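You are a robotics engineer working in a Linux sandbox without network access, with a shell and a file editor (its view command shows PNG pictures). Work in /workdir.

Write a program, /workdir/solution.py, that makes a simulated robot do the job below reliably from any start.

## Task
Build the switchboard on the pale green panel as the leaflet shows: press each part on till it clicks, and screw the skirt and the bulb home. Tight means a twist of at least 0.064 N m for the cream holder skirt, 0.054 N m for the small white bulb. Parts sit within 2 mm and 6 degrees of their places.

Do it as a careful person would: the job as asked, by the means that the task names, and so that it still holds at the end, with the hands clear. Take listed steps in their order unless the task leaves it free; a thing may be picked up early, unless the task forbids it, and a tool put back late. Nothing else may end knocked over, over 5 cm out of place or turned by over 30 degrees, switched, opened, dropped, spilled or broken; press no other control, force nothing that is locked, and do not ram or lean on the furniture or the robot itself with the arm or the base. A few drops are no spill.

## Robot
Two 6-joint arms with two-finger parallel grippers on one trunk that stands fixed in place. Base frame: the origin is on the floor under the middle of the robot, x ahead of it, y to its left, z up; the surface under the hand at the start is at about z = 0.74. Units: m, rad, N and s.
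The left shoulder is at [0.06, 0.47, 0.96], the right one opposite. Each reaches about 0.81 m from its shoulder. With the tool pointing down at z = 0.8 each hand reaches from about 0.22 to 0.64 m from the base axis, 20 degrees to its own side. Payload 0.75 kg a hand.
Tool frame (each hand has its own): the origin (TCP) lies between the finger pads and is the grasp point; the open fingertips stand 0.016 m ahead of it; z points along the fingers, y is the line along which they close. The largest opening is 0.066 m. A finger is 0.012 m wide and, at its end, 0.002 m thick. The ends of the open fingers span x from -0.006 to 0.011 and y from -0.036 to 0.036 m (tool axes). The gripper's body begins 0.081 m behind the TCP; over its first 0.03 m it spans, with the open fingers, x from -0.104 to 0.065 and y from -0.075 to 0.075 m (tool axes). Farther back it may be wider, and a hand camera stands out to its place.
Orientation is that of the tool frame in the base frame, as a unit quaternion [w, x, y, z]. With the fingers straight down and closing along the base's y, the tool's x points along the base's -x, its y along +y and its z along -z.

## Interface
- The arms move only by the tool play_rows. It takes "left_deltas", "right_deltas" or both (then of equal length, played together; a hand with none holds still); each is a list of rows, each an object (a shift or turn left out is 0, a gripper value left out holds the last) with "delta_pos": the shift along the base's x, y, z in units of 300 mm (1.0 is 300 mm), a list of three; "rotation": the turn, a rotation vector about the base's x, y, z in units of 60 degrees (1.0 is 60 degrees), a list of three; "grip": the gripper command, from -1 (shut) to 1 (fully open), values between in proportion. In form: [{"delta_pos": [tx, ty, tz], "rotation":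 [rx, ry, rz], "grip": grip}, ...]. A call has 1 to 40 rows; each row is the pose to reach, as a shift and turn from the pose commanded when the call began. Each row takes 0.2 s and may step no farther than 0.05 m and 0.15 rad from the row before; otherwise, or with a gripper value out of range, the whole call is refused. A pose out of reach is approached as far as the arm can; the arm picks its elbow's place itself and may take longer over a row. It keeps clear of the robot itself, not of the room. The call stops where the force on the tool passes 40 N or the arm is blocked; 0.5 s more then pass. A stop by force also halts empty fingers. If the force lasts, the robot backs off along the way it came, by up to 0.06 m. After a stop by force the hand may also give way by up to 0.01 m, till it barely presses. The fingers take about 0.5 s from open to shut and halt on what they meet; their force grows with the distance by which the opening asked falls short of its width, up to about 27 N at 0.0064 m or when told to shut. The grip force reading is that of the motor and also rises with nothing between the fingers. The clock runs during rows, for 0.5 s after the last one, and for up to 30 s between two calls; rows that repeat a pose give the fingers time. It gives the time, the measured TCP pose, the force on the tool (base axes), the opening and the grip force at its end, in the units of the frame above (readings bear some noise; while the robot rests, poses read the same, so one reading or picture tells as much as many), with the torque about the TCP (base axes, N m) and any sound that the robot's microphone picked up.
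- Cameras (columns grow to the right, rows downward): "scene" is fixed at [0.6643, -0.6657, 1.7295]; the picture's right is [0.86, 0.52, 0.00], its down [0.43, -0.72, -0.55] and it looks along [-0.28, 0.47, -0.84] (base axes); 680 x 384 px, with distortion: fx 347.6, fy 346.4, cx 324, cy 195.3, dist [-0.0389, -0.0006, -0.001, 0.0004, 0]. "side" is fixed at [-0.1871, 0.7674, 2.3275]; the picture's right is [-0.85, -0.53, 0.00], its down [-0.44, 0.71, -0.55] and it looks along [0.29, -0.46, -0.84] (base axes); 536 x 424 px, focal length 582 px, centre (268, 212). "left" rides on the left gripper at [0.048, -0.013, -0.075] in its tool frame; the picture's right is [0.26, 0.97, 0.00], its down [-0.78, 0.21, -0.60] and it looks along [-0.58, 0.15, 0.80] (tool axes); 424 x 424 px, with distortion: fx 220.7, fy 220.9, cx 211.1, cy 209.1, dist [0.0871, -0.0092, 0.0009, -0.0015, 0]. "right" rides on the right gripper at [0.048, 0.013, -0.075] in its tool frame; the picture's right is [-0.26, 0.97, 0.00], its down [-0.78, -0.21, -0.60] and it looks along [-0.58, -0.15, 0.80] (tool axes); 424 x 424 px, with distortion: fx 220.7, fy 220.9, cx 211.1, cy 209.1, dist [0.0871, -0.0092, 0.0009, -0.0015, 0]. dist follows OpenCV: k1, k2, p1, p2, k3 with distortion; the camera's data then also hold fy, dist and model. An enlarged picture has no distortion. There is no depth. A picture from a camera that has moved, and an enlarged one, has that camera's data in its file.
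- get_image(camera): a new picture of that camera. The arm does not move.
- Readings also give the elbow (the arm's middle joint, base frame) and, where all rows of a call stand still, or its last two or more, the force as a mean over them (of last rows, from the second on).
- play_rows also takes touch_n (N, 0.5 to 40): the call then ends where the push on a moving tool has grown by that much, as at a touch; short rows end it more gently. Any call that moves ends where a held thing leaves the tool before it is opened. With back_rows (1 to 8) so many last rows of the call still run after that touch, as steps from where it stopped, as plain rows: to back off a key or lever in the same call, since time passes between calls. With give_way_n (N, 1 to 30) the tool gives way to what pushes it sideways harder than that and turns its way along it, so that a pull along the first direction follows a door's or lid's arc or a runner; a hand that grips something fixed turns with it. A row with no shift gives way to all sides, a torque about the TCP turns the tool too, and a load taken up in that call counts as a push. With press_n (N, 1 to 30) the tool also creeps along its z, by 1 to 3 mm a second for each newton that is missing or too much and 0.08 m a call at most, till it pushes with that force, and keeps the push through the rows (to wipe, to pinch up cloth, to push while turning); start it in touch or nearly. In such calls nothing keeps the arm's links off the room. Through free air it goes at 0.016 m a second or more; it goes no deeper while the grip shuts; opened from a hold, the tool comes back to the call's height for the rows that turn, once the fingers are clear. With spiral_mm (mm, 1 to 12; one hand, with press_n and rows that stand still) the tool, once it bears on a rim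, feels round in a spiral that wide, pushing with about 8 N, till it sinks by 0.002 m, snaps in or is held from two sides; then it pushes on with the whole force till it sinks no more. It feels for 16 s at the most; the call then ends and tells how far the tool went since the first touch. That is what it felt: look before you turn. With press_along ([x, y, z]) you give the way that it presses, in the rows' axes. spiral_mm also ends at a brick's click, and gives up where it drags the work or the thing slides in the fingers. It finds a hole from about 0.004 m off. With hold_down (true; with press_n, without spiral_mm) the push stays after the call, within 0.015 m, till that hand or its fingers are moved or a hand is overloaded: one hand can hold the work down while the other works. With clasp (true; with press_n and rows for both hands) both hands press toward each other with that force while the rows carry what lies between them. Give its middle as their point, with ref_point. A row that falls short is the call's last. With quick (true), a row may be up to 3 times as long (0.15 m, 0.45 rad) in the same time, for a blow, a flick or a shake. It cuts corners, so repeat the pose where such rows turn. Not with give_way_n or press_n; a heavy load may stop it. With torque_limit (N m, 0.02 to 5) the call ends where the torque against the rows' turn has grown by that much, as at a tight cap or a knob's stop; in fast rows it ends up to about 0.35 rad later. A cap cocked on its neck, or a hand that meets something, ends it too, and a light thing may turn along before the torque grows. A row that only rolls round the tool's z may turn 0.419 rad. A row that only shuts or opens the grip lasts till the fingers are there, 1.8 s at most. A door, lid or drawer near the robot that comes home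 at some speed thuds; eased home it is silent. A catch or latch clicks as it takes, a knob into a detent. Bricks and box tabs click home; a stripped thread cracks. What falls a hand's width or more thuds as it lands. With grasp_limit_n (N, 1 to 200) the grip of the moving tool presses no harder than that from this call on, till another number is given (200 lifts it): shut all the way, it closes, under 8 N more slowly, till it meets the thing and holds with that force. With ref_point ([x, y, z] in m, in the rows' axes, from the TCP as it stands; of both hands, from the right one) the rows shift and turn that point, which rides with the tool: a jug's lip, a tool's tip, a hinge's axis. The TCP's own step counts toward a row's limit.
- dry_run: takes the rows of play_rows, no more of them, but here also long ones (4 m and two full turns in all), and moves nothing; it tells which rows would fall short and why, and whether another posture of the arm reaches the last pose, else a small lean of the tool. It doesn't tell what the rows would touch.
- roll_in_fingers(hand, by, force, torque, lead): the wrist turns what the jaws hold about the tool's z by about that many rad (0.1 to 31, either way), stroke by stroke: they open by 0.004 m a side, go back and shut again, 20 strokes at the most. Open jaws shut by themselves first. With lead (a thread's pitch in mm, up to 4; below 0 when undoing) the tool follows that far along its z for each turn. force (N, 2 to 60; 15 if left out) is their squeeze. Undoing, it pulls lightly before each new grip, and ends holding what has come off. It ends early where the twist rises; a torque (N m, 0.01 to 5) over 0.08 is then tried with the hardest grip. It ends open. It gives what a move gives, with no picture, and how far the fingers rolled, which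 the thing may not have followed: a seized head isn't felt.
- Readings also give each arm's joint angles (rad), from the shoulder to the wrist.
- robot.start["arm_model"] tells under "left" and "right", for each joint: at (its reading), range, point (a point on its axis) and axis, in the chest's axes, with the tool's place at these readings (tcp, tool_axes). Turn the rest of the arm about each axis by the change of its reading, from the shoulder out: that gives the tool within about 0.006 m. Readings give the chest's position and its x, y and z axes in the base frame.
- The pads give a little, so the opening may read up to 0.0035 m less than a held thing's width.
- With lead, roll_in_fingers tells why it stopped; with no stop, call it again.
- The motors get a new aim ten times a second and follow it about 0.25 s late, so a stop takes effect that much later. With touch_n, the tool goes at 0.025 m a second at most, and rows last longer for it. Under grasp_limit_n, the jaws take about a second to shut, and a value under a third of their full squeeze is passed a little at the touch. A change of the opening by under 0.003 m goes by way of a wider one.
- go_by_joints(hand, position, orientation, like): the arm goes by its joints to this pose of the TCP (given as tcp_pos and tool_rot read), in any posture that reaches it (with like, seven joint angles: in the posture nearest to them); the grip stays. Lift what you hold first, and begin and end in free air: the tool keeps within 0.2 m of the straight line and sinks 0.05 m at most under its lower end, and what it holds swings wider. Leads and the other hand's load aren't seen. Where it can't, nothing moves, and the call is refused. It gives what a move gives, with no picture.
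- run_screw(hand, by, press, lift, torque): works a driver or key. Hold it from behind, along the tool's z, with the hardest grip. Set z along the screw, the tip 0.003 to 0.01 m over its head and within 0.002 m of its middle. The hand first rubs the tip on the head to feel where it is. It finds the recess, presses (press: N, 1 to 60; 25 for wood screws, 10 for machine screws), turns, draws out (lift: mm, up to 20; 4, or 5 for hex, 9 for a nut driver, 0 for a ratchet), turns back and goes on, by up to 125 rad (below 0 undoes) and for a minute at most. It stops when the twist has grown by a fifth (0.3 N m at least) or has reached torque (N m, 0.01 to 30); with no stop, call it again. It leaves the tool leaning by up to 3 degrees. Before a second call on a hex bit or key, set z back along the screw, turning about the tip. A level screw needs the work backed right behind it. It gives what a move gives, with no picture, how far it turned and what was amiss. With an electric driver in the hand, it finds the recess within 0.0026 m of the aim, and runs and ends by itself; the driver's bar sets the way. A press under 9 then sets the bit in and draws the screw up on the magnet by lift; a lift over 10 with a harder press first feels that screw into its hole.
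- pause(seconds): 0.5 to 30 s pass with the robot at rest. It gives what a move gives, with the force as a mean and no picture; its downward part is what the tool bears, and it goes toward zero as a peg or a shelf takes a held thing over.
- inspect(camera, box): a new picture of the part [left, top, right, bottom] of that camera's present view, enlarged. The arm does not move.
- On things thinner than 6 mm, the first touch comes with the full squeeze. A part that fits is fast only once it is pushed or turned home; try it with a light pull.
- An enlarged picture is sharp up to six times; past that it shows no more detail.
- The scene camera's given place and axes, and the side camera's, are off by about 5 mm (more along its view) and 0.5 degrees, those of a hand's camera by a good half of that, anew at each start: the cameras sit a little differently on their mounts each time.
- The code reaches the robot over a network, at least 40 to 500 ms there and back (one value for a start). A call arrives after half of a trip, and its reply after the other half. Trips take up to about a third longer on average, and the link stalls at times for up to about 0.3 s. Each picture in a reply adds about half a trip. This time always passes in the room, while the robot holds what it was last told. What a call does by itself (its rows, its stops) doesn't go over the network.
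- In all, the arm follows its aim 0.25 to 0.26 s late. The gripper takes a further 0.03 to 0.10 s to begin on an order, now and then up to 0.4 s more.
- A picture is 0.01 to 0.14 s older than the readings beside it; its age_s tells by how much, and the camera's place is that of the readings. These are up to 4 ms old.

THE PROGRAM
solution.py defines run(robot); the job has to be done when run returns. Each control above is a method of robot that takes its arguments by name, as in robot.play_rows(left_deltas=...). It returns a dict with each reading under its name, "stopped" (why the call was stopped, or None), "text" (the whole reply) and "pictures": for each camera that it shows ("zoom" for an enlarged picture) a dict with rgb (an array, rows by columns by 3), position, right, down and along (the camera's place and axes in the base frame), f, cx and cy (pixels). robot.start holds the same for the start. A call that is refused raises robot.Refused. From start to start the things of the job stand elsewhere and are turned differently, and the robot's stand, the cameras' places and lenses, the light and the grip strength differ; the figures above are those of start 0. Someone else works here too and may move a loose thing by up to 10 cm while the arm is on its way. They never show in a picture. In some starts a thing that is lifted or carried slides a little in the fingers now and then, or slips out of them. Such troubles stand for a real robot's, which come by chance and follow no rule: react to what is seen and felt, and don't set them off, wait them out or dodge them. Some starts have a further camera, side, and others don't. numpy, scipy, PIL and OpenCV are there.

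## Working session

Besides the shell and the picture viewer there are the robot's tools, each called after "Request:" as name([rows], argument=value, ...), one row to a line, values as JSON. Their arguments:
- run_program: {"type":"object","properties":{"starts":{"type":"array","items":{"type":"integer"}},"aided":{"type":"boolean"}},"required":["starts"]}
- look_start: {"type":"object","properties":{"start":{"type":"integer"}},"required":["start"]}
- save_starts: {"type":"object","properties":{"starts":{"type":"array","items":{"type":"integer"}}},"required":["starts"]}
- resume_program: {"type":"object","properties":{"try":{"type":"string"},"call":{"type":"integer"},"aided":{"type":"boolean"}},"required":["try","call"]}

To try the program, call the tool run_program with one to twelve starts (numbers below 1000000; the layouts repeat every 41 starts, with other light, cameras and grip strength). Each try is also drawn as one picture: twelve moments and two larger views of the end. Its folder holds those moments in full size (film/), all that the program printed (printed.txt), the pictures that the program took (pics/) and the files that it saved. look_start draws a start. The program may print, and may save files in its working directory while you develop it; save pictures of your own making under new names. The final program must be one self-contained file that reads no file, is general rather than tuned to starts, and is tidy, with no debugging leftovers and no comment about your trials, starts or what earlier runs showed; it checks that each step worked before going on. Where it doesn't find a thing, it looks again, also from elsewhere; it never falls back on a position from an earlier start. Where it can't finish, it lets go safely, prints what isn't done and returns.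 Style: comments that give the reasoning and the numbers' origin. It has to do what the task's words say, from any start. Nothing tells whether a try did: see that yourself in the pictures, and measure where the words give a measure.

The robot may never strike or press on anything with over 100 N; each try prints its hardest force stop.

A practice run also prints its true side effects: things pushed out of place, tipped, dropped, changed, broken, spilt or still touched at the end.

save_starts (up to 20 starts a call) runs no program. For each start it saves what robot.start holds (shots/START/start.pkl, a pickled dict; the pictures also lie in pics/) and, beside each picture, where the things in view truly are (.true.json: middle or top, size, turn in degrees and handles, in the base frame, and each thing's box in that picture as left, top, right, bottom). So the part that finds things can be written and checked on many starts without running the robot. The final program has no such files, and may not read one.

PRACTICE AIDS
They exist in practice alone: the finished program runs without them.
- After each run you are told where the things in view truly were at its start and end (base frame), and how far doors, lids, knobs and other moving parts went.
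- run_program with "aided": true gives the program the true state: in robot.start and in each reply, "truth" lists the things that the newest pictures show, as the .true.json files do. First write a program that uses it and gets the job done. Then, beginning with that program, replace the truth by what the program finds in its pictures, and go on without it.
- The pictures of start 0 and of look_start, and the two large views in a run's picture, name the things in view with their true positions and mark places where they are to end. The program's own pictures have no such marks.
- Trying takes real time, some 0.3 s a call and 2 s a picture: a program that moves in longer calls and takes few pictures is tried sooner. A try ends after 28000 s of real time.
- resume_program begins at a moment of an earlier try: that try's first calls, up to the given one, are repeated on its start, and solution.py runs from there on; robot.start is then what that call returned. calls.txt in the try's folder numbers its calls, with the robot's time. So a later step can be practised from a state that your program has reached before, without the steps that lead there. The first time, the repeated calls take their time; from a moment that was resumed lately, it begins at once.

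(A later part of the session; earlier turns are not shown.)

```bash
cd /workdir && cat src/k_screw.py src/l_job.py dev/m_job.py dev/cfg.py dev/harness.py
```

```text
# ---------------------------------------------------------------------------------------------
# Screwing
# ---------------------------------------------------------------------------------------------

PITCHES = {"skirt": 2.5 * MM, "bulb": 3.6 * MM}
# The robot's stop on torque leaves out the joints' friction, so this is well over the 0.064 and
# 0.054 N m that are asked.
TIGHT = 0.09
# The stop comes late. At this grip (N) the fingers slip at about 0.15 N m, before the holder's
# catch gives at 0.2.
TWISTING_GRIP = 10
# Strokes are planned in notches, and made in rows that turn slowly.
NOTCH, ROW_TURN = 15 * DEG, 5 * DEG


class Screwing(Hands):
    """Turns a part about its own axis, so the hand may lean as far as its reach needs."""

    def set_on(self, hold, seat, step):
        """Lower the part onto the start of its thread."""
        seat = self.line_up(hold, seat, step.depth)
        # The thread jerks a part into line as it takes it. In a firm grip that would lever the
        # holder out of its catch, so the part is let go just above it.
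        if not self.slide_in(hold, seat, step.bearing + 3 * MM):
            raise Trouble(f"the {hold.thing.name} does not go down onto its thread")
        hold.thing.seated = True

    def plan_strokes(self, thing, seat):
        """The arm, the grasp at which a stroke begins, its width, and the stroke's angle."""
        grasps, best = Grasps(thing.kind), (np.inf,)
        # With the tool's axis through the part's, an upright hand turns by its last joint alone.
        held = thing.kind.turns[::-1, None] @ grasps.poses @ frame(position=PINCH * [1, 0, 0])
        openings = np.tile(grasps.widths + TAKING_GAP, len(held))
        for arm in self.arms:
            costs = rate_poses(arm, (seat @ held).reshape(-1, 4, 4), openings, self.room.solids(arm, thing))
            costs = worst = costs.reshape(held.shape[:2]) + grasps.costs
            q = arm.joints_for(seat @ held)
            # From one notch to the next no joint may have to swing round.
            costs = np.where(np.abs(q - np.roll(q, 1, 0)).max(-1) < 3 * NOTCH, costs, np.inf)
            for notches in range(1, 9):
                worst = np.maximum(worst, np.roll(costs, -notches, 0))
                first, k = np.unravel_index(worst.argmin(), worst.shape)
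                best = min(best, (worst[first, k] + 30 / notches, arm, held[first, k], grasps.widths[k],
                                  notches * NOTCH), key=lambda choice: choice[0])
        if not np.isfinite(best[0]):
            raise Trouble(f"no hand can turn the {thing.name}")
        log('  strokes', best[1].name, 'cost %.1f lean %.0f angle %.0f' % (best[0], angle_between(best[2][:3, 2], -UP) / DEG, best[4] / DEG))  #DEV
        return best[1:]

    def stroke(self, hold, seat, height, angle, grip):
        """Grip the part and turn it clockwise.

        Gives the angle by which the hand turned, and whether it met the twist of a tight part.
        """
        arm, angles = hold.arm, np.linspace(0, angle, int(round(angle / ROW_TURN)) + 1)
        poses = seat @ frame(spin(2, -angles)) @ hold.grasp
        arm.settle(shifted(poses[0], height * UP), PINCH, 1 * MM)
        arm.grip_gently(grip)
        if not hold.firm:
            raise Missing(hold.thing)
        # The hand follows the thread and pushes with 4 N, so that it never pulls at the holder.
        heights = hold.height(seat) - PITCHES[hold.thing.name] * angles / (2 * np.pi)
        path = arm.joints_for(shifted(poses, heights[:, None] * UP))[1:]
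        aims = [aim + 4 * arm.give(q) for q, aim in zip(path, arm.aims_for(path, SINKING)[0])]
        start, t0 = arm.pose, arm.torque[2]  #DEV
        stopped = arm.play(aims, torque_limit=TIGHT)
        turned = angles[np.argmin([gap(arm.pose, pose)[1] for pose in poses])]
        log('   stroke h %.1f turned %.0f dz %.1f tw %.2f>%.2f w %.1f sq %.1f' % (height * 1e3, turned / DEG, (arm.pose - start)[2, 3] * 1e3, t0, arm.torque[2], arm.width * 1e3, arm.squeeze), arm.force, 'STOP' if stopped else '')  #DEV
        if not stopped:
            arm.relax(2)
        elif "torque" not in stopped:
            raise Trouble(stopped)
        arm.open_to(hold.width + TAKING_GAP, grasp_limit_n=HARDEST)
        return turned, bool(stopped)

    def screw_home(self, thing, home):
        """Turn till the part is down and tight; breaks off, telling so, if a catch lets go."""
        arm, grasp, width, angle = self.plan_strokes(thing, home)
        hold, stops, idle = Hold(arm, thing, grasp, width), 0, 0.0
        self.come_over(arm, thing.pose @ grasp, width + TAKING_GAP)
        seat, astray = self.see_seated(arm, thing, home)
        self.come_down(arm, shifted(seat @ grasp, astray[2, 3] * UP))
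        lowest = astray[2, 3]
        # Five turns leave room for finding the start of the longer thread, which has three.
        for _ in range(int(10 * np.pi / angle) + 4):
            # If the part has stopped sinking without the twist, the fingers slip: grip harder.
            grip = TWISTING_GRIP * min(1 + 0.3 * (idle // np.pi), 1.9)
            turned, tight = self.stroke(hold, seat, astray[2, 3], angle, grip)
            height = max(astray[2, 3] - PITCHES[thing.name] * turned / (2 * np.pi), 0)
            back = np.linspace(turned, 0, int(2 * turned / NOTCH) + 2)
            arm.follow(arm.joints_for(shifted(seat @ frame(spin(2, -back)) @ grasp, height * UP)))
            thing.pose = shifted(home, height * UP)
            seat, astray = self.see_seated(arm, thing, home)
            idle = 0.0 if astray[2, 3] < lowest - 0.5 * MM else idle + turned
            lowest = lowest if idle else astray[2, 3]
            # A hitch in the thread may stop one stroke. The part is tight when the next one
            # reaches the twist as well, before the hand has turned by much more than the pads give.
            stops = stops + 1 if tight and turned < 35 * DEG else int(tight)
            if self.loose_catches > 0 or stops >= 2 and astray[2, 3] < 2.5 * MM:
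                self.let_go(arm)
                return self.loose_catches <= 0
        raise Trouble(f"the {thing.name} does not come home")
# ---------------------------------------------------------------------------------------------
# The job
# ---------------------------------------------------------------------------------------------

class Job(Screwing):
    """Works through the leaflet's steps, and picks itself up after trouble."""

    # The part of the present step, once it is in its seat.
    part = None

    @property
    def setbacks(self):
        """What a further try may get past; an odd picture can make a fit fail with a ValueError."""
        return Trouble, self.robot.Refused, ValueError

    def seat_pose(self, step):
        return self.room.panel @ frame(position=np.r_[np.array(SEATS[step.seat]) * MM, step.height])

    def persist(self, action):
        """Repeat an action till it tells that it is done, recovering from what goes wrong.

        It gives up after 24 goes, or when the same thing has gone wrong six times.
        """
        trouble, troubles = None, collections.Counter()
        for _ in range(24):
            try:
                if isinstance(trouble, Stuck):
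                    self.make_room(trouble.thing)
                elif trouble:
                    self.recover(isinstance(trouble, Missing) and trouble.thing is self.part
                                 and troubles[str(trouble)] > 1)
                trouble = None
                if action():
                    return
            except self.setbacks as error:
                log('  TROUBLE', type(error).__name__, error, where())  #DEV
                trouble = error
                troubles[str(error)] += 1
                if troubles[str(error)] >= 6:
                    break
        raise Trouble(trouble or "it does not come to an end")

    def recover(self, part_lost=False):
        """Get clear, and find out how things stand: in the hand, or else under it."""
        arm, hold = self.active, self.hold
        if hold and hold.filled and not hold.thing.seated:
            self.part = None
            hold.failures += 1
            if hold.pose[2, 3] < PANEL_Z + 60 * MM:
                arm.move(self.hover_over(arm, arm.pose, UP, 12 * MM, hold.spots,
                                         self.room.solids(arm, hold.thing)), 0.006)
            if hold.failures <= PATIENCE:
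                self.see_held(hold)
            return
        point = carry(arm.pose, PINCH[None])[0]
        if point[2] < PANEL_Z + 0.09:
            arm.relax()
            self.let_go(arm)
        self.hold = None
        if part_lost and self.part and not self.part.clicked:
            self.part.seated = False
        gone = [thing for thing in (hold and hold.thing, self.part) if thing and not thing.seated]
        self.room.things = [thing for thing in self.room.things if thing not in gone]
        if self.part in gone:
            self.part = None
        self.find_panel_again()
        self.search_near(point)

    def pick_up(self, thing):
        step = next(step for step in self.steps if step.part == thing.name)
        self.planner = Planner(self.arms, self.room, thing, self.seat_pose(step), self.rng)
        self.take(thing, self.planner.taking())

    def clear_spot(self, point):
        """Move the part that lies at a point to a place where it is easy to take."""
        def things_there():
            return [t for t in self.room.loose() if np.linalg.norm(t.middle - point) < 25 * MM]

        if not self.hold and things_there():
            self.examine(things_there()[0])
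        if not self.hold and things_there():
            self.pick_up(things_there()[0])
        if self.hold:
            self.set_down(self.hold, self.planner.placing(self.hold, to_stay=True)[0])
        return not things_there()

    def make_room(self, thing):
        """Move one of a part's neighbours away: a leaning hand needs about 15 cm of free table."""
        near = [t.middle for t in self.room.loose() if 0 < np.linalg.norm(t.middle - thing.middle) < 0.15]
        if near:
            self.clear_spot(near[self.rng.integers(len(near))])

    def is_hemmed_in(self, thing):
        """Whether the parts that are seated before this one will leave no good grasp on it."""
        last = max(k for k, step in enumerate(STEPS) if step.part == thing.name)
        built, grasps = copy.copy(self.room), Grasps(thing.kind)
        built.things = [Thing(step.part, self.kinds[step.part], self.seat_pose(step)) for step in STEPS[:last]]
        return all(rate_places(arm, thing.kind, levelled(thing)[None], grasps.poses, grasps.widths + TAKING_GAP,
                               built.solids(arm))[0].min() > 9 for arm in self.arms)

    def fetch(self, step):
        """One grasp's worth of the part's way; tells whether it is now in its seat."""
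        if not self.hold:
            self.pick_up(self.locate(step.part, self.seat_pose(step)))
        hold = self.hold
        fit_to_seat = hold.thing.name == step.part and hold.failures < PATIENCE
        goal, is_seat = self.planner.placing(hold, self.seat_pose(step) if fit_to_seat else None)
        if not is_seat:
            self.set_down(hold, goal)
            return False
        try:
            (self.set_on if step.part in PITCHES else self.press_on)(hold, goal, step)
        finally:
            if hold.thing.seated:
                self.part = hold.thing
                self.part.pose = shifted(self.seat_pose(step), step.bearing * (step.part in PITCHES) * UP)
        self.let_go(hold.arm)
        return True

    def mend(self, step):
        """Press on parts, the likeliest first, till every catch holds again.

        A catch takes only when its own part is pushed, not by way of what sits on that part. Of
        a stack, the lower part has the longer lever against it and is the likelier to be loose.
        """
        def distance(thing):
            return np.round(np.linalg.norm((thing.pose - self.part.pose)[:2, 3]), 2)

        self.due += self.doubts.pop(step.seat, 0)
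        fast = sorted((thing for thing in self.room.things if thing.clicked),
                      key=lambda thing: (distance(thing), thing.pose[2, 3]))
        stack = [thing for thing in fast if distance(thing) == 0]
        # A finger may have brushed a neighbour. With other doubts open, its click would prove nothing.
        neighbours = [thing for thing in fast if 0 < distance(thing) < 0.075 and not self.doubts]
        # Pressing may loosen the other part of the stack, so that can take a few rounds.
        for thing in 3 * stack + neighbours + 2 * stack:
            if self.loose_catches > 0:
                log('  MEND', self.loose_catches, thing.name)  #DEV
                most = 21 if "carrier" in thing.name else 15
                (self.press_again if self.room.is_covered(thing) else self.push_home)(thing, most)
        if self.loose_catches > 0:
            log('  UNBALANCED', self.loose_catches)  #DEV
            self.doubts[step.seat] = self.loose_catches
        self.due -= self.loose_catches

    def secure(self, step):
        """Make the part in its seat fast; tells whether it is, with all the others."""
        part = self.part
        if step.part in PITCHES:
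            self.mend(step)
            return self.screw_home(part, self.seat_pose(step))
        for press in (self.push_home, self.press_again):
            if not part.clicked:
                press(part, 21)
        self.mend(step)
        self.see_seated(self.active, part, part.pose)  #DEV
        return part.clicked

    def do_step(self, step):
        self.part = None
        self.due += step.part not in PITCHES
        self.persist(lambda: (self.part or self.fetch(step)) and self.secure(step))
        self.part.pose = self.seat_pose(step)
        self.steps.remove(step)

    def prepare(self):
        """Calibrate the arms on the panel, find the parts, and fetch out those behind the panel."""
        for tries_left in (2, 1, 0):
            try:
                self.calibrate()
                break
            except self.setbacks:
                log('  TROUBLE in calibration', where())  #DEV
                if not tries_left:
                    raise
        self.persist(lambda: self.survey() or True)
        for point in sorted((t.middle for t in self.room.loose() if self.is_hemmed_in(t)), key=tuple):
            log('EARLY', point * 1e3)  #DEV
            # What can't be moved now gets another chance when its turn comes.
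            with contextlib.suppress(Trouble):
                self.persist(lambda: self.clear_spot(point))

    def stand_clear(self):
        """Put down what is still in the fingers, and park the hand."""
        arm = self.active
        for _ in range(3):
            try:
                if self.hold and self.hold.filled and not self.hold.thing.seated:
                    self.hold.failures += PATIENCE
                    self.set_down(self.hold, self.planner.placing(self.hold)[0])
                if arm and arm.pose[2, 3] < PANEL_Z + 0.1:
                    self.let_go(arm)
                if arm:
                    self.travel(arm, self.parked(arm))
                return
            except self.setbacks as error:
                print(f"In getting clear: {error}.")


def run(robot):
    job = Job(robot)
    try:
        job.prepare()
        # The leaflet's order is binding, so the work ends at a step that can't be done.
        for step in STEPS:
            job.do_step(step)
    except job.setbacks as error:
        print(f"Stopped: {error}.")
    job.stand_clear()
    for step in job.steps:
        print(f"Not done: {step.part} at the seat of the {step.seat}.")
    for seat in job.doubts:
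        print(f"Not sure: a catch at or near the {seat} may not be holding.")
    if not job.steps and not job.doubts:
        print("The switchboard is built: every catch has clicked, and the skirt and the bulb are tight.")
def run(robot):
    import resource
    robot=Counted(robot); failed=[]
    try:
        if RESUME: job=restore(robot,'/workdir/runs/'+RESUME)
        else:
            job=Job(robot); job.prepare()
        for k in SUB:
            step=STEPS[k]
            if any(STEPS[j].seat==step.seat for j in failed): continue
            dump(job,'%02d'%k); log('=====',k,tuple(step[:2]))
            try: job.do_step(step)
            except Trouble as e:
                log('STEP FAILED',e); failed.append(k); job.due-=job.loose_catches; job.stand_clear()
                if job.hold or len(failed)>2: raise
        dump(job,'end'); job.stand_clear(); print('DONE',failed,job.doubts); log('DONE',failed,job.doubts)
    except Exception as e:
        log(traceback.format_exc()); print('FAILED',failed,repr(e)[:100])
    log('cpu %.0f real %.0f rss %.0f'%(time.process_time(),time.time()-ST['t0'],resource.getrusage(0).ru_maxrss/1e3))
RESUME=None; SUB=range(19); CAP=2700
import pickle,time,os,sys,traceback,io
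np.set_printoptions(precision=2,suppress=True,linewidth=200)
LOG=open('log.txt','w'); ST=dict(n=0,calls=0,t=0,t0=time.time())
def log(*a): print(*a,file=LOG,flush=True)
def draw(shape,pose,v,im,screens=None):
    ids,m=shape.outline(carry(inverse(pose),v.eye[None])[0]); p=carry(pose,shape.edge_points[ids]); k=~hidden(p,v.eye,v.screens if screens is None else screens)
    for a,w in zip(v.project(p[k])[0],m[k]): cv2.circle(im,tuple(np.round(a.clip(-999,999)*16).astype(int)),12,(255,0,255) if w>.5 else (0,255,255),-1,cv2.LINE_AA,4)
def show(tag,view,items,*words,screens=None):
    ST['n']+=1; im=view.rgb.copy(); name='%03d_%s'%(ST['n'],tag)
    for s,p in items: draw(s,p,view,im,screens)
    cv2.imwrite('ov_'+name+'.jpg',im[...,::-1],[1,88]); log('   ',name,*words)
    pickle.dump(({k:x for k,x in view.__dict__.items() if k not in('tensor','odds')},[p for _,p in items]),open('v_'+name+'.pkl','wb'))
def show_found(job,views,found):
    words=['%s %.0f q%.2f (%.0f %.0f)'%(f.name,angle_between(f.pose[:3,2],UP)/DEG,f.quality,*f.middle[:2]*1e3) for f in found]
    for k,v in enumerate(views): show('see' if len(views)<3 else 'survey',v,[(f.kind.shape,f.pose) for f in found if v.contains(v.project(f.middle)[0],-30)],*(['; '.join(words)] if k==0 else [])) if k==0 or len(views)<3 else pickle.dump(({k:x for k,x in v.__dict__.items() if k not in('tensor','odds')},[]),open('v_%03d_survey%02d.pkl'%(ST['n'],k),'wb'))
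def change(a,b,shape): return '%s %s'%((carry(b,shape.middle[None])-carry(a,shape.middle[None]))[0]*1e3,turn_vector(b[:3,:3]@a[:3,:3].T)/DEG)
def extra(reply):
    return [l[:150] for l in reply['text'].split('\n') if not l.startswith(('left_','right_','chest','time','stops so far')) and 'joints allow' not in l]
def state(arm,grasp,seat,tag):
    d=inverse(seat)@arm.pose@inverse(grasp); log('    ',tag,(seat[:3,:3]@d[:3,3])*1e3,turn_vector(d[:3,:3])/DEG,arm.force,'%.1f'%(arm.width*1e3),extra(arm.reply))
def where():
    tb=sys.exc_info()[2]; fr=traceback.extract_tb(tb) if tb else traceback.extract_stack()
    return '>'.join(f.name for f in fr if f.filename.endswith('solution.py') and f.name not in('run','persist','<lambda>','do_step','f','where','play','follow','advance'))
class Counted:
    def __init__(s,r): s.r=r; s.start=r.start; s.Refused=r.Refused
    def __getattr__(s,n):
        def f(**k):
            if time.time()-ST['t0']>globals().get('CAP',3300): raise SystemError('dev time cap')
            out=getattr(s.r,n)(**k); ST['calls']+=1; ST['t']=out.get('time',ST['t'])
            if out.get('stopped') or 'heard' in out['text']: log('  !! call',ST['calls'],where(),extra(out))
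            return out
        return f
def dump(job,tag):
    for a in job.arms: a.reply={k:x for k,x in a.reply.items() if k!='pictures'}
    b=io.BytesIO(); dd={k:x for k,x in job.__dict__.items() if k not in('kinds','planner','part','hold')}
    def pack(o):
        if isinstance(o,Counted): return ('robot',)
        if isinstance(o,Kind): return ('kind',next(n for n,k in job.kinds.items() if k is o))
        if isinstance(o,(Room,Thing,Solid)): return ('obj',type(o).__name__,{k:pack(x) for k,x in o.__dict__.items()})
        if isinstance(o,Arm): return ('arm',o.name)
        if isinstance(o,Step): return ('step',STEPS.index(o))
        if isinstance(o,list): return ('list',[pack(x) for x in o])
        return ('raw',o)
    pickle.dump((ST['calls'],{a.name:{k:pack(x) for k,x in a.__dict__.items()} for a in job.arms},{k:pack(x) for k,x in dd.items()}),open('state_%s.pkl'%tag,'wb'))
    log('== state',tag,'call',ST['calls'],'t %.0f real %.0f'%(ST['t'],time.time()-ST['t0']))
def restore(robot,path):
    ST['calls'],arms,dd=pickle.load(open(path,'rb')); job=Job.__new__(Job); job.kinds=part_kinds(); A={n:Arm.__new__(Arm) for n in arms}
    def un(p):
        if p[0]=='robot': return robot
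        if p[0]=='kind': return job.kinds[p[1]]
        if p[0]=='step': return STEPS[p[1]]
        if p[0]=='arm': return A[p[1]]
        if p[0]=='list': return [un(x) for x in p[1]]
        if p[0]=='obj': c=globals()[p[1]]; o=c.__new__(c); o.__dict__.update({k:un(x) for k,x in p[2].items()}); return o
        return p[1]
    for n,d in arms.items(): A[n].__dict__.update({k:un(x) for k,x in d.items()})
    job.__dict__.update({k:un(x) for k,x in dd.items()})
    if 'wanted' in dd: job.steps=STEPS[19-len(job.__dict__.pop('wanted')):]; job.doubts={}
    return job
TRACE=open('trace.txt','w')
def trace(a):
    print(ST['calls'],a.side,int(sys._getframe(2).f_code.co_name=='press'),*np.round(np.r_[a.aim,a.read,a.force,a.torque,a.width,a.squeeze],5),file=TRACE,flush=True)
```

```bash
cd /workdir && cat src/g_plan.py src/e_room.py
```

```text
# ---------------------------------------------------------------------------------------------
# Planning grasps
# ---------------------------------------------------------------------------------------------

# The middle of the patch on which the fingertips bear (tool frame).
PINCH = np.array([2.5, 0, 11]) * MM
# How much wider than the part the fingers stand to take it, and to let it go in its seat.
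TAKING_GAP, LEAVING_GAP = 11 * MM, 5 * MM
# What setting a part down and taking it again costs, in the units of rate_poses.
REGRASP = 6.0
# A way to take a thing: `grasp` is the tool's pose counted from `pose`, which is one of the
# thing's look-alike poses.
Taking = collections.namedtuple("Taking", "cost arm pose grasp width opening rough")


class Grasps:
    """Ways to hold a kind of part: tool poses in its frame, with their widths and costs.

    The part's own symmetry gives the rest of them, such as those with the hand turned round.
    """

    def __init__(self, kind):
        rows = [(pose, width, cost + 3 * rank) for rank, band in enumerate(kind.bands)
                for pose, width, cost in self.on_band(kind, *band)]
        self.poses, self.widths, self.costs = map(np.array, zip(*rows))
        keep = self.widths + TAKING_GAP <= FULL_OPENING
        for width in np.unique(self.widths):
            which = self.widths == width
            own = clearance(self.poses[which], hand_at(width + 4 * MM), kind.solids(np.eye(4)))
            keep[which] &= own > 0.8 * MM
        self.poses, self.widths, self.costs = self.poses[keep], self.widths[keep], self.costs[keep]

    @staticmethod
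    def on_band(kind, half_x, half_y, low, high):
        heights = np.linspace(low + 4.5 * MM, high - 2 * MM, 3 if high - low > 10 * MM else 2)
        faces = [(0, half_y, half_x), (np.pi / 2, half_x, half_y)][:2 if len(kind.turns) == 2 else 1]
        for (azimuth, half, length), lean, z in itertools.product(faces, np.arange(-180, 180, 7.5), heights):
            rotation = spin(2, azimuth) @ spin(1, lean * DEG) @ DOWNWARD
            # A thin round part that lies is gripped above its axis, or the tips would meet the table.
            share = 0.45 if not kind.shape.rounded else 0.35 * (length < 10 * MM)
            for aside in {0, -share * length, share * length}:
                point = spin(2, azimuth) @ [aside, 0, z]
                # A deep grip across the narrow side, over the middle, is the steadiest.
                cost = (z - heights[0]) / (12 * MM) + 2.5 * (aside != 0) + 0.8 * (half > length)
                yield frame(rotation, point - rotation @ PINCH), 2 * half, cost


def way_out(tools):
    """The direction nearest to straight up along which open fingers leave what is between them."""
    closing = tools[..., :3, 1]
    return unit(UP - closing * closing[..., 2:])


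def rate_poses(arm, tools, openings, solids):
    """What working at each of the tool poses costs; infinite where the arm or hand can't be."""
    costs = np.full(len(tools), np.inf)
    # Beyond 60 degrees of lean the hand meets the table, and so it does rolled by 40 degrees.
    ids = np.flatnonzero((tools[:, 2, 2] < -0.47) & (np.abs(tools[:, 2, 1]) < 0.64))
    q = arm.joints_for(tools[ids])
    room = np.minimum(arm.room(q), arm.room(arm.joints_for(shifted(tools[ids], 0.03 * UP))) + 0.02)
    fits = (room > 0.02) & (np.abs(q[:, 3]) < 1.9)
    ids, q, room = ids[fits], q[fits], room[fits]
    # Near a straight elbow or wrist the arm is less exact and reads more friction.
    costs[ids] = (3 * (1 + tools[ids, 2, 2]) + 12 * tools[ids, 2, 1] ** 2 + 0.4 * q[:, 3] ** 2
                  + 8 * np.maximum(0.15 - room, 0) + 6 * np.maximum(0.55 - q[:, 4], 0)
                  + 4 * np.maximum(1.0 - q[:, 2], 0))
    body = clearance(tools[ids], HAND_BODY, solids, 16 * MM)
    costs[ids] += np.where(body > 4 * MM, 3 * (1 - body / (16 * MM)) ** 2, np.inf)
    ids = ids[np.isfinite(costs[ids])]
    for opening in np.unique(openings[ids]):
        which = ids[openings[ids] == opening]
        tips = clearance(tools[which], fingers_at(opening), solids, 5 * MM)
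        costs[which] += np.where(tips > 0.8 * MM, 4 * (1 - tips / (5 * MM)) ** 2, np.inf)
    return costs


def rate_places(arm, kind, places, grasps, openings, solids):
    """For each place of a part and each grasp: the least cost, and which of its turns has it."""
    costs = []
    for some in np.array_split(places, len(places) // 16 + 1):
        tools = (some[:, None] @ kind.turns)[:, :, None] @ grasps
        spread = np.broadcast_to(openings, tools.shape[:3]).ravel()
        costs.append(rate_poses(arm, tools.reshape(-1, 4, 4), spread, solids).reshape(tools.shape[:3]))
    costs = np.concatenate(costs)
    return costs.min(1), costs.argmin(1)


def levelled(thing):
    """A round part's pose, turned about its own axis so that its x is level."""
    if not thing.kind.shape.rounded:
        return thing.pose
    return thing.pose @ frame(spin(2, np.arctan2(-thing.pose[2, 0], thing.pose[2, 1])))


def rough_grasps(thing):
    """Tool poses on the middle or on either end of a thing that the planned grasps can't get at.

    They close on any two opposite sides, up to 48 degrees askew. Also gives the widths, the
    openings and the costs.
    """
    pose, shape, rows = levelled(thing), thing.kind.shape, []
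    middle, sizes = shape.spots.mean(0), shape.high - shape.low
    longest = sizes.argmax()
    skew, side, lean, rise = np.reshape(np.meshgrid(
        np.arange(-48, 49, 8) * DEG, (0, np.pi), np.arange(-60, 61, 2.5) * DEG, (0, 3 * MM)), (4, -1))
    for axis, share in itertools.product(range(3), (0.5, 0.17, 0.83)):
        if abs(pose[2, axis]) > 0.6 or share != 0.5 and (axis == longest or sizes[longest] < 30 * MM):
            continue
        point = middle.copy()
        if share != 0.5:
            point[longest] = shape.low[longest] + share * sizes[longest]
        section = np.abs(shape.edge_points - point)[:, longest] < (np.inf if axis == longest else 5 * MM)
        width, closing = np.ptp(shape.edge_points[section, axis]), pose[:3, axis]
        across = unit(np.cross(closing, -UP))
        rotations = (spin(2, skew) @ np.c_[across, closing, np.cross(across, closing)]
                     @ spin(2, side) @ spin(1, lean))
        openings = askew_width(width, 1.1 * skew) + TAKING_GAP
        rows.append((frame(rotations, carry(pose, point[None]) + rise[:, None] * UP - rotations @ PINCH),
                     np.full(len(skew), width), np.minimum(openings, FULL_OPENING),
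                     6 * np.abs(skew) + rise / (3 * MM) + 3 * (share != 0.5)
                     + np.maximum(openings - FULL_OPENING, 0) / MM))
    return map(np.concatenate, zip(*rows))


def askew_width(width, skew):
    """The opening that a part needs askew, between fingertips that are 9 mm wide."""
    return (width + 9 * MM * np.abs(np.sin(skew))) / np.cos(skew)


def squared(grasp, shape, width, opening):
    """The grasp once the fingers have turned the part toward them as far as their opening shows."""
    closing, pinch = grasp[:3, 1], carry(grasp, PINCH[None])[0]
    sides = np.array([unit(closing * [1, 1, 0]), UP]) if shape.rounded else np.eye(3)
    # Far askew, it is the width that tells which sides the fingers have met.
    sizes = (shape.high - shape.low)[[0, 2] if shape.rounded else [0, 1, 2]]
    side = sides[(np.abs(sides @ closing) - 0.2 * (np.abs(sizes - width) > 8 * MM)).argmax()]
    side = side * np.sign(side @ closing)
    skews = np.linspace(0, angle_between(closing, side), 25)
    # The pads give by about 2 mm.
    left = skews[np.abs(askew_width(width, skews) - opening - 2 * MM).argmin()]
    rotation = turn(unit(np.cross(closing, side)) * (skews[-1] - left)) @ grasp[:3, :3]
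    return frame(rotation, pinch - rotation @ PINCH)


def free_spots(arms, room, thing, rng):
    """Bare, flat places (x, y) to set the thing down on: some for both arms, some for each."""
    radius = thing.kind.shape.radius
    # This range of the panel's frame keeps 26 mm from the table's edge, and off the cables.
    local = rng.uniform((-0.146, -0.52, 0), (0.2, 0.33, 0), (5000, 3))
    spots = carry(room.panel, local)
    spots[:, 2] = room.floor(spots)
    rim = room.floor(spots[:, None] + (radius + 4 * MM) * spin(2, np.arange(8) * np.pi / 4)[:, 0])
    solids = [s for name, s in room.fixtures().items() if name not in ("table", "board")]
    solids += [s for t in room.things if t is not thing for s in t.kind.solids(t.pose)]
    free = np.min([solid.distance(spots + 6 * MM * UP) for solid in solids], 0) - radius
    good = (np.ptp(rim, axis=1) < 1 * MM) & (free > 10 * MM) & (spots[:, 2] < room.panel[2, 3] - 5 * MM)
    spots, crowding = spots[good, :2], np.maximum(45 * MM - free[good], 0)
    # At 0.43 m from its shoulder a hand can lean to all sides; beyond 0.6 m only outward.
    astray = np.abs([np.linalg.norm(spots - arm.shoulder[:2], axis=1) - 0.43 for arm in arms])
    astray += 6 * np.maximum(astray - 0.17, 0)
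    chosen, taken = [], np.zeros(len(spots))
    for awkward in [astray.max(0)] * 4 + list(astray) * 2:
        chosen.append(spots[(awkward + 3 * crowding + taken).argmin()])
        taken += np.linalg.norm(spots - chosen[-1], axis=1) < 50 * MM
    return np.array(chosen)


class Planner:
    """The cheapest way of one thing to its seat, if need be by way of places on the table.

    Setting it down and taking it again hands it to the other arm, turns it, or, with the hand
    leaning first one way and then the other, stands it up.
    """

    def __init__(self, arms, room, thing, seat, rng):
        self.arms, self.room, self.thing, self.rng = arms, room, thing, rng
        self.kind, self.grasps = thing.kind, Grasps(thing.kind)
        self.solids = {arm: room.solids(arm, thing) for arm in arms}
        self.spots = self.places = self.to_go = ()
        # For each arm and grasp, what the rest of the way costs once the thing is held so.
        self.holding = {arm: self.rate_seat(arm, seat, self.grasps.poses, self.grasps.widths)[0]
                        + self.grasps.costs / 2 for arm in arms}

    def rate(self, arm, places, grasps, openings):
        return rate_places(arm, self.kind, places, grasps, openings, self.solids[arm])

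    def rate_seat(self, arm, seat, grasps, widths):
        """At the seat a leaning hand costs extra: it is softer there, and presses less straight."""
        costs, turns = self.rate(arm, seat[None], grasps, widths + LEAVING_GAP)
        q = arm.joints_for(seat @ self.kind.turns[turns[0]] @ grasps)
        costs = costs[0] + 14 * (1 + grasps[:, 2, 2]) + 12 * (np.sin(q[:, 3]) * np.sin(q[:, 4])) ** 2
        if self.thing.name == "bulb":
            # Its globe hides its cap from a camera that looks down more steeply than 56 degrees.
            camera = carry(grasps, arm.mount[None, :3, 3])[:, 0]
            costs += 25 * np.maximum(34 * DEG - angle_between(camera, UP), 0)
        return costs, turns[0]

    def laid_out(self, rotations):
        """The thing's poses in each of the attitudes on each of the free spots."""
        return resting(self.kind.shape, np.tile(rotations, (len(self.spots), 1, 1)),
                       np.repeat(self.spots, len(rotations), 0), self.room)

    def add_places(self):
        """Lay out the places on the table, and the cost from each of them to the seat."""
        kind, grasps, up = self.kind, self.grasps, self.thing.pose[2, 2]
        rotations = list(spin(2, np.arange(0, 360 / len(kind.turns), 15) * DEG))
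        for rest in kind.rests[1:2] * int(up < 0.8) + kind.rests[-1:] * int(up < -0.9):
            rotations += list(spin(2, np.arange(0, 360, 30) * DEG) @ rest)
        self.spots = free_spots(self.arms, self.room, self.thing, self.rng)
        self.places = self.laid_out(rotations)
        there = np.hstack([self.rate(arm, self.places, grasps.poses, grasps.widths + TAKING_GAP)[0]
                           + grasps.costs / 2 for arm in self.arms])
        holding = np.hstack([self.holding[arm] for arm in self.arms])
        for _ in range(5):
            self.to_go = REGRASP + (there + holding).min(1)
            holding = np.minimum(holding, (there + self.to_go[:, None]).min(0))
        self.holding = dict(zip(self.arms, np.split(holding, len(self.arms))))

    def taking(self):
        """The cheapest way to take the thing where it lies."""
        grasps, pose, choices = self.grasps, levelled(self.thing), []
        for arm in self.arms:
            costs, turns = self.rate(arm, pose[None], grasps.poses, grasps.widths + TAKING_GAP)
            costs = costs[0] + grasps.costs / 2 + self.holding[arm]
            k = costs.argmin()
            choices.append(Taking(costs[k], arm, pose @ self.kind.turns[turns[0, k]], grasps.poses[k],
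                                  grasps.widths[k], grasps.widths[k] + TAKING_GAP, False))
        cheapest = min(choice.cost for choice in choices)
        if cheapest > REGRASP + 4 and not len(self.places):
            self.add_places()
            return self.taking()
        if cheapest > 6 * REGRASP:
            tools, widths, openings, extra = rough_grasps(self.thing)
            for arm in self.arms:
                costs = rate_poses(arm, tools, openings, self.room.solids(arm)) + extra + 6 * REGRASP
                k = costs.argmin()
                choices.append(Taking(costs[k], arm, pose, inverse(pose) @ tools[k], widths[k], openings[k], True))
        choice = min(choices, key=lambda choice: choice.cost)
        if not np.isfinite(choice.cost):
            raise Stuck(self.thing)
        log('  plan', choice.arm.name, 'total %.1f' % choice.cost, 'ROUGH %.1f' % cheapest if choice.rough else '', 'pinch', carry(choice.grasp, PINCH[None])[0] * 1e3, 'lean %.0f in part %.0f' % (angle_between((choice.pose @ choice.grasp)[:3, 2], -UP) / DEG, angle_between(choice.grasp[:3, 2], -UP) / DEG), 'w %.0f open %.0f' % (choice.width * 1e3, choice.opening * 1e3))  #DEV
        return choice

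    def placing(self, hold, seat=None, to_stay=False):
        """Where the thing goes next as it is really held, and whether that is the seat.

        A thing that is to stay there a while keeps off the strip where parts change hands.
        """
        arm, grasp, width, direct = hold.arm, hold.grasp, max(hold.width, hold.arm.width * (hold.arm.grip < 0)), np.inf
        if seat is not None:
            (direct,), turned = self.rate_seat(arm, seat, grasp[None], np.array([width]))
        if direct > REGRASP + 2 and not len(self.places):
            self.add_places()
        if len(self.places):
            # If nothing else will do, the part goes down tilted as it is. If it has slid till the
            # fingertips stand out below it, it has to drop a little.
            places = np.r_[self.places, self.laid_out(spin(2, np.arange(0, 360, 30) * DEG) @ hold.pose[:3, :3])]
            to_go = np.r_[np.minimum(self.to_go, 60), np.full(len(places) - len(self.places), 80)]
            to_go += 70 * to_stay * (np.abs(places[:, 1, 3]) < 0.25)
            drops = np.repeat([0, 3, 6, 10], len(places))
            places = shifted(np.tile(places, (4, 1, 1)), drops[:, None] * MM * UP)
            costs, turns = self.rate(arm, places, grasp[None], np.array([min(width + TAKING_GAP, FULL_OPENING)]))
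            costs = costs[:, 0] + np.tile(to_go, 4) + 2 * drops
            k = costs.argmin()
            log('  place: direct %.1f via %.1f (%.1f) drop %d' % (direct, costs[k], to_go[k % len(to_go)], drops[k]), places[k, :3, 3], 'up %.1f' % places[k, 2, 2])  #DEV
            if costs[k] < direct:
                return places[k] @ self.kind.turns[turns[k, 0]], False
        if not np.isfinite(direct):
            raise Trouble(f"no place for the {self.thing.name} as it is held")
        return seat @ self.kind.turns[turned[0]], True


def find_way(arm, goal, points, solids):
    """Joint angles, a row apart, that take the points (tool frame) clear of the solids to the goal.

    The lowest way wins, so that a part that slips has not far to fall. If none leaves 15 mm,
    or as much as its two ends do, the widest is taken.
    """
    start, best = arm.q, (-np.inf, None)
    ends = clearance(arm.pose_at(np.array([start, goal])), points, solids).min()
    need = min(15 * MM, ends - 0.15 * abs(ends) - 0.5 * MM)
    heights = (0, 0.025, 0.05, 0.09, 0.14, 0.22)
    for first, last, fold in sorted(itertools.product(heights, heights, (0, 0.35, 0.7)),
                                    key=lambda way: way[0] + way[1] + 0.3 * way[2]):
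        corners = np.array([start, arm.raised(start, first), arm.raised(goal, last), goal])
        # Folding the elbow draws the hand in, away from the leaflet.
        middle = corners[1:3].mean(0) + fold * np.array([0, -0.6, 1, 0, -0.4, 0])
        corners = np.insert(corners, 2, np.clip(middle, JOINT_LOW, JOINT_HIGH) if fold else middle, 0)
        fine = np.vstack([np.linspace(a, b, int(np.abs(b - a).max() / 0.035) + 2)
                          for a, b in zip(corners, corners[1:])])
        least = clearance(arm.pose_at(fine[::4]), points, solids, 0.02).min()
        if least > best[0]:
            least = clearance(arm.pose_at(fine), points, solids, 0.02).min()
            best = max(best, (least, corners), key=lambda entry: entry[0])
        if best[0] >= need:
            break
    least, corners = best
    if least < min(need, 3 * MM):
        raise Trouble("no free way for the hand")
    return [q for a, b in zip(corners, corners[1:]) if (a != b).any() for q in arm.joint_line(a, b)] or [goal]
# ---------------------------------------------------------------------------------------------
# Clearances
# ---------------------------------------------------------------------------------------------

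def box_points(low, high, spacing):
    """Points on the faces of a box."""
    axes = [np.linspace(a, b, int(np.ceil((b - a) / spacing)) + 1) for a, b in zip(low, high)]
    points = np.stack(np.meshgrid(*axes, indexing="ij"), -1).reshape(-1, 3)
    return points[((points == low) | (points == high)).any(1)]


def finger_points():
    points = []
    for z in (16, 13, 10, 7, 4, 0, -4, -8, -13, -18, -24, -30, -37, -45, -53, -64):
        left, right, inner, outer = finger_section(z)
        for x in np.linspace(left, right, 3 if z > -10 else 5):
            points += [(x, inner, z), (x, outer, z)]
    return np.array(points) * MM


FINGER = finger_points()
# Rail, motor, the camera housings on either side, and the wrist (tool frame, mm).
HAND_BODY = np.vstack([box_points(low, high, 16) for low, high in (
    ((-22, -75, -100), (22, 75, -77)), ((-39, -25, -135), (29, 25, -85)),
    ((-105, -23, -135), (-58, 23, -91)), ((36, -25, -94), (61, 25, -70)),
    ((-40, -40, -200), (40, 40, -168)))]) * MM


def fingers_at(opening):
    one = FINGER + [0, opening / 2, 0]
    return np.vstack([one, one * [1, -1, 1]])


def hand_at(opening):
    return np.vstack([fingers_at(opening), HAND_BODY])


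def clearance(poses, points, solids, enough=0.03):
    """For each pose, the least distance of the points that it carries from the solids."""
    poses = np.asarray(poses).reshape(-1, 4, 4)
    least = np.full(len(poses), float(enough))
    if not len(poses):
        return least
    # Points are taken in small bunches, and only bunches near a solid are looked at closely.
    _, bunch = np.unique(np.floor(points / 0.045), axis=0, return_inverse=True)
    members = [points[bunch.ravel() == k] for k in range(bunch.max() + 1)]
    middles = np.array([m.mean(0) for m in members])
    radii = np.array([np.linalg.norm(m - c, axis=1).max() for m, c in zip(members, middles)])
    placed = carry(poses, middles)
    for solid in solids:
        near = solid.distance(placed) - radii < least[:, None]
        for k in np.flatnonzero(near.any(0)):
            which = np.flatnonzero(near[:, k])
            closest = solid.distance(carry(poses[which], members[k])).min(1)
            least[which] = np.minimum(least[which], closest)
    return least


def aimed_poses(arm, target, distances, rng, count=2500, widest=55 * DEG):
    """Joint angles from which the hand's camera sees the target just beyond the fingertips.

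    Also gives the tool poses and the lines of sight.
    """
    azimuth, slant = rng.uniform(-np.pi, np.pi, count), widest * rng.uniform(0, 1, count)
    sight_turn = spin(2, azimuth) @ spin(1, -slant) @ spin(2, rng.uniform(-np.pi, np.pi, count))
    # This line of sight, 12 degrees from the fingers' own direction, is free of them.
    rotation = sight_turn @ DOWNWARD @ spin(1, 12 * DEG)
    sight = -sight_turn[..., 2]
    eye = target - sight * rng.uniform(*distances, (count, 1))
    tools = frame(rotation, eye - rotation @ arm.mount[:3, 3])
    q = arm.joints_for(tools)
    good = (arm.room(q) > 0.02) & (np.abs(q[:, 3]) < 1.4)
    return q[good], tools[good], sight[good]


# What stands fixed round the panel: corners in its frame (mm), from pictures laid on that frame.
FIXTURES = {"table": ((-900, -1200, -200), (900, 1200, -23)),
            "board": ((-95, -524, -40), (195, 316, -14)),
            "corner blocks": ((-72, -243, -30), (131, 36, -1)),
            "panel": ((-62, -233, -30), (121, 26, 0)),
            "rims": ((-55, -223, 0), (111, 15, 4.2)),
            "nest 1": ((16, 141, -20), (69, 167, -8)),
            "nest 2": ((16, 208, -20), (69, 234, -8)),
            "cup": ((123, -409, -20), (161, -371, 4.5))}
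TABLE_CORNERS = np.array([(-172, -700), (420, 495)]) * MM
# The robot's stand and the arms' feet, grown by the room that the robot itself keeps from them.
STAND = [Solid(np.eye(4), (-0.4, -0.8, 0), (0.19, 0.8, 0.835)),
         Solid(np.eye(4), (-0.09, 0.32, 0), (0.21, 0.62, 0.86), True),
         Solid(np.eye(4), (-0.09, -0.62, 0), (0.21, -0.32, 0.86), True)]
# The leaflet is an A3 sheet that leans back by 30 degrees behind the board, turned a little.
LEAFLET = Shape(sweep(["white", (0, 0, 0), (0.6, 210, 0), (0.6, 210, 297), (0, 0, 297)]))
# What it hides, with 3 mm to spare and with the prop behind it.
LEAFLET_BLOCK = loft([[(back, 214, z), (-3, 214, z), (-3, -214, z), (back, -214, z)]
                      for back, z in ((0, -4), (150, 85), (2, 301))]).reshape(-1, 4, 3)


def leaflet_pose(panel, yaw=0.0, aside=0.0):
    return panel @ frame(spin(2, yaw) @ spin(1, 30 * DEG), (0.247, aside - 0.1, -0.019))


class Thing:
    """A part that has been seen."""

    def __init__(self, name, kind, pose, quality=1.0):
        self.name, self.kind, self.pose, self.quality = name, kind, pose, quality
        self.examined = self.seated = self.clicked = False

    @property
    def middle(self):
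        return carry(self.pose, self.kind.shape.middle[None])[0]

    @property
    def corners(self):
        return carry(self.pose, self.kind.shape.corners)


class Room:
    """All that is known to stand on the table."""

    def __init__(self, panel):
        self.panel, self.things = panel, []
        # Until it has been measured, the leaflet may be this much nearer or farther to a side.
        self.leaflet, self.leaflet_doubt = leaflet_pose(panel), np.array([25, 45, 0]) * MM
        # Until the parts have been found, the room up to the top of a standing bulb is taboo.
        self.unseen = [Solid(np.eye(4), (0, -1, 0), (1, 1, BOARD_Z + 85 * MM))]

    def fixtures(self):
        return {name: Solid(self.panel, np.array(low) * MM, np.array(high) * MM, name == "cup")
                for name, (low, high) in FIXTURES.items()}

    def loose(self):
        return [thing for thing in self.things if not thing.seated]

    def is_covered(self, thing):
        """Whether another part sits on this one."""
        offsets = [(other.pose - thing.pose)[:3, 3] for other in self.things if other.seated]
        return any(np.hypot(x, y) < 5 * MM < z for x, y, z in offsets)

    def move_panel(self, motion, point, share=1.0):
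        """Shift the panel and what sits on it, on the level, by a share of a motion seen at a point."""
        rotation = spin(2, share * turn_vector(motion[:3, :3])[2])
        shift = share * (carry(motion, point[None])[0] - point) * [1, 1, 0]
        level = frame(rotation, point + shift - rotation @ point)
        for thing in self.things:
            if thing.seated:
                thing.pose = level @ thing.pose
        self.panel = level @ self.panel

    def solids(self, arm, without=None):
        """What this arm has to keep clear of, the other arm's parking place included."""
        ys = sorted(-arm.side * np.array([0.4, 0.8]))
        return (list(self.fixtures().values()) + STAND + self.unseen
                + [Solid(np.eye(4), (-0.1, ys[0], 0.93), (0.44, ys[1], 1.5)),
                   Solid(self.leaflet, (-0.001, -0.212, -0.01) - self.leaflet_doubt,
                         (0.1, 0.212, 0.3) + self.leaflet_doubt)]
                + [s for t in self.things if t is not without for s in t.kind.solids(t.pose)])

    def floor(self, points):
        """The height of what bears a part above each of the points."""
        local = (points - self.panel[:3, 3]) @ self.panel[:3, :3] / MM
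        heights = np.full(points.shape[:-1], -np.inf)
        for name, (low, high) in FIXTURES.items():
            over = ((local[..., :2] > low[:2]) & (local[..., :2] < high[:2])).all(-1)
            if name in ("table", "board", "panel"):
                heights = np.where(over, np.maximum(heights, high[2]), heights)
        return self.panel[2, 3] + heights * MM

    def screens(self, without=None):
        """The faces of the leaflet and of the seated parts, which hide what is behind them."""
        return np.vstack([carry_faces(self.leaflet, LEAFLET_BLOCK)]
                         + [carry_faces(t.pose, t.kind.shape.faces) for t in self.things
                            if t.seated and t is not without])
```

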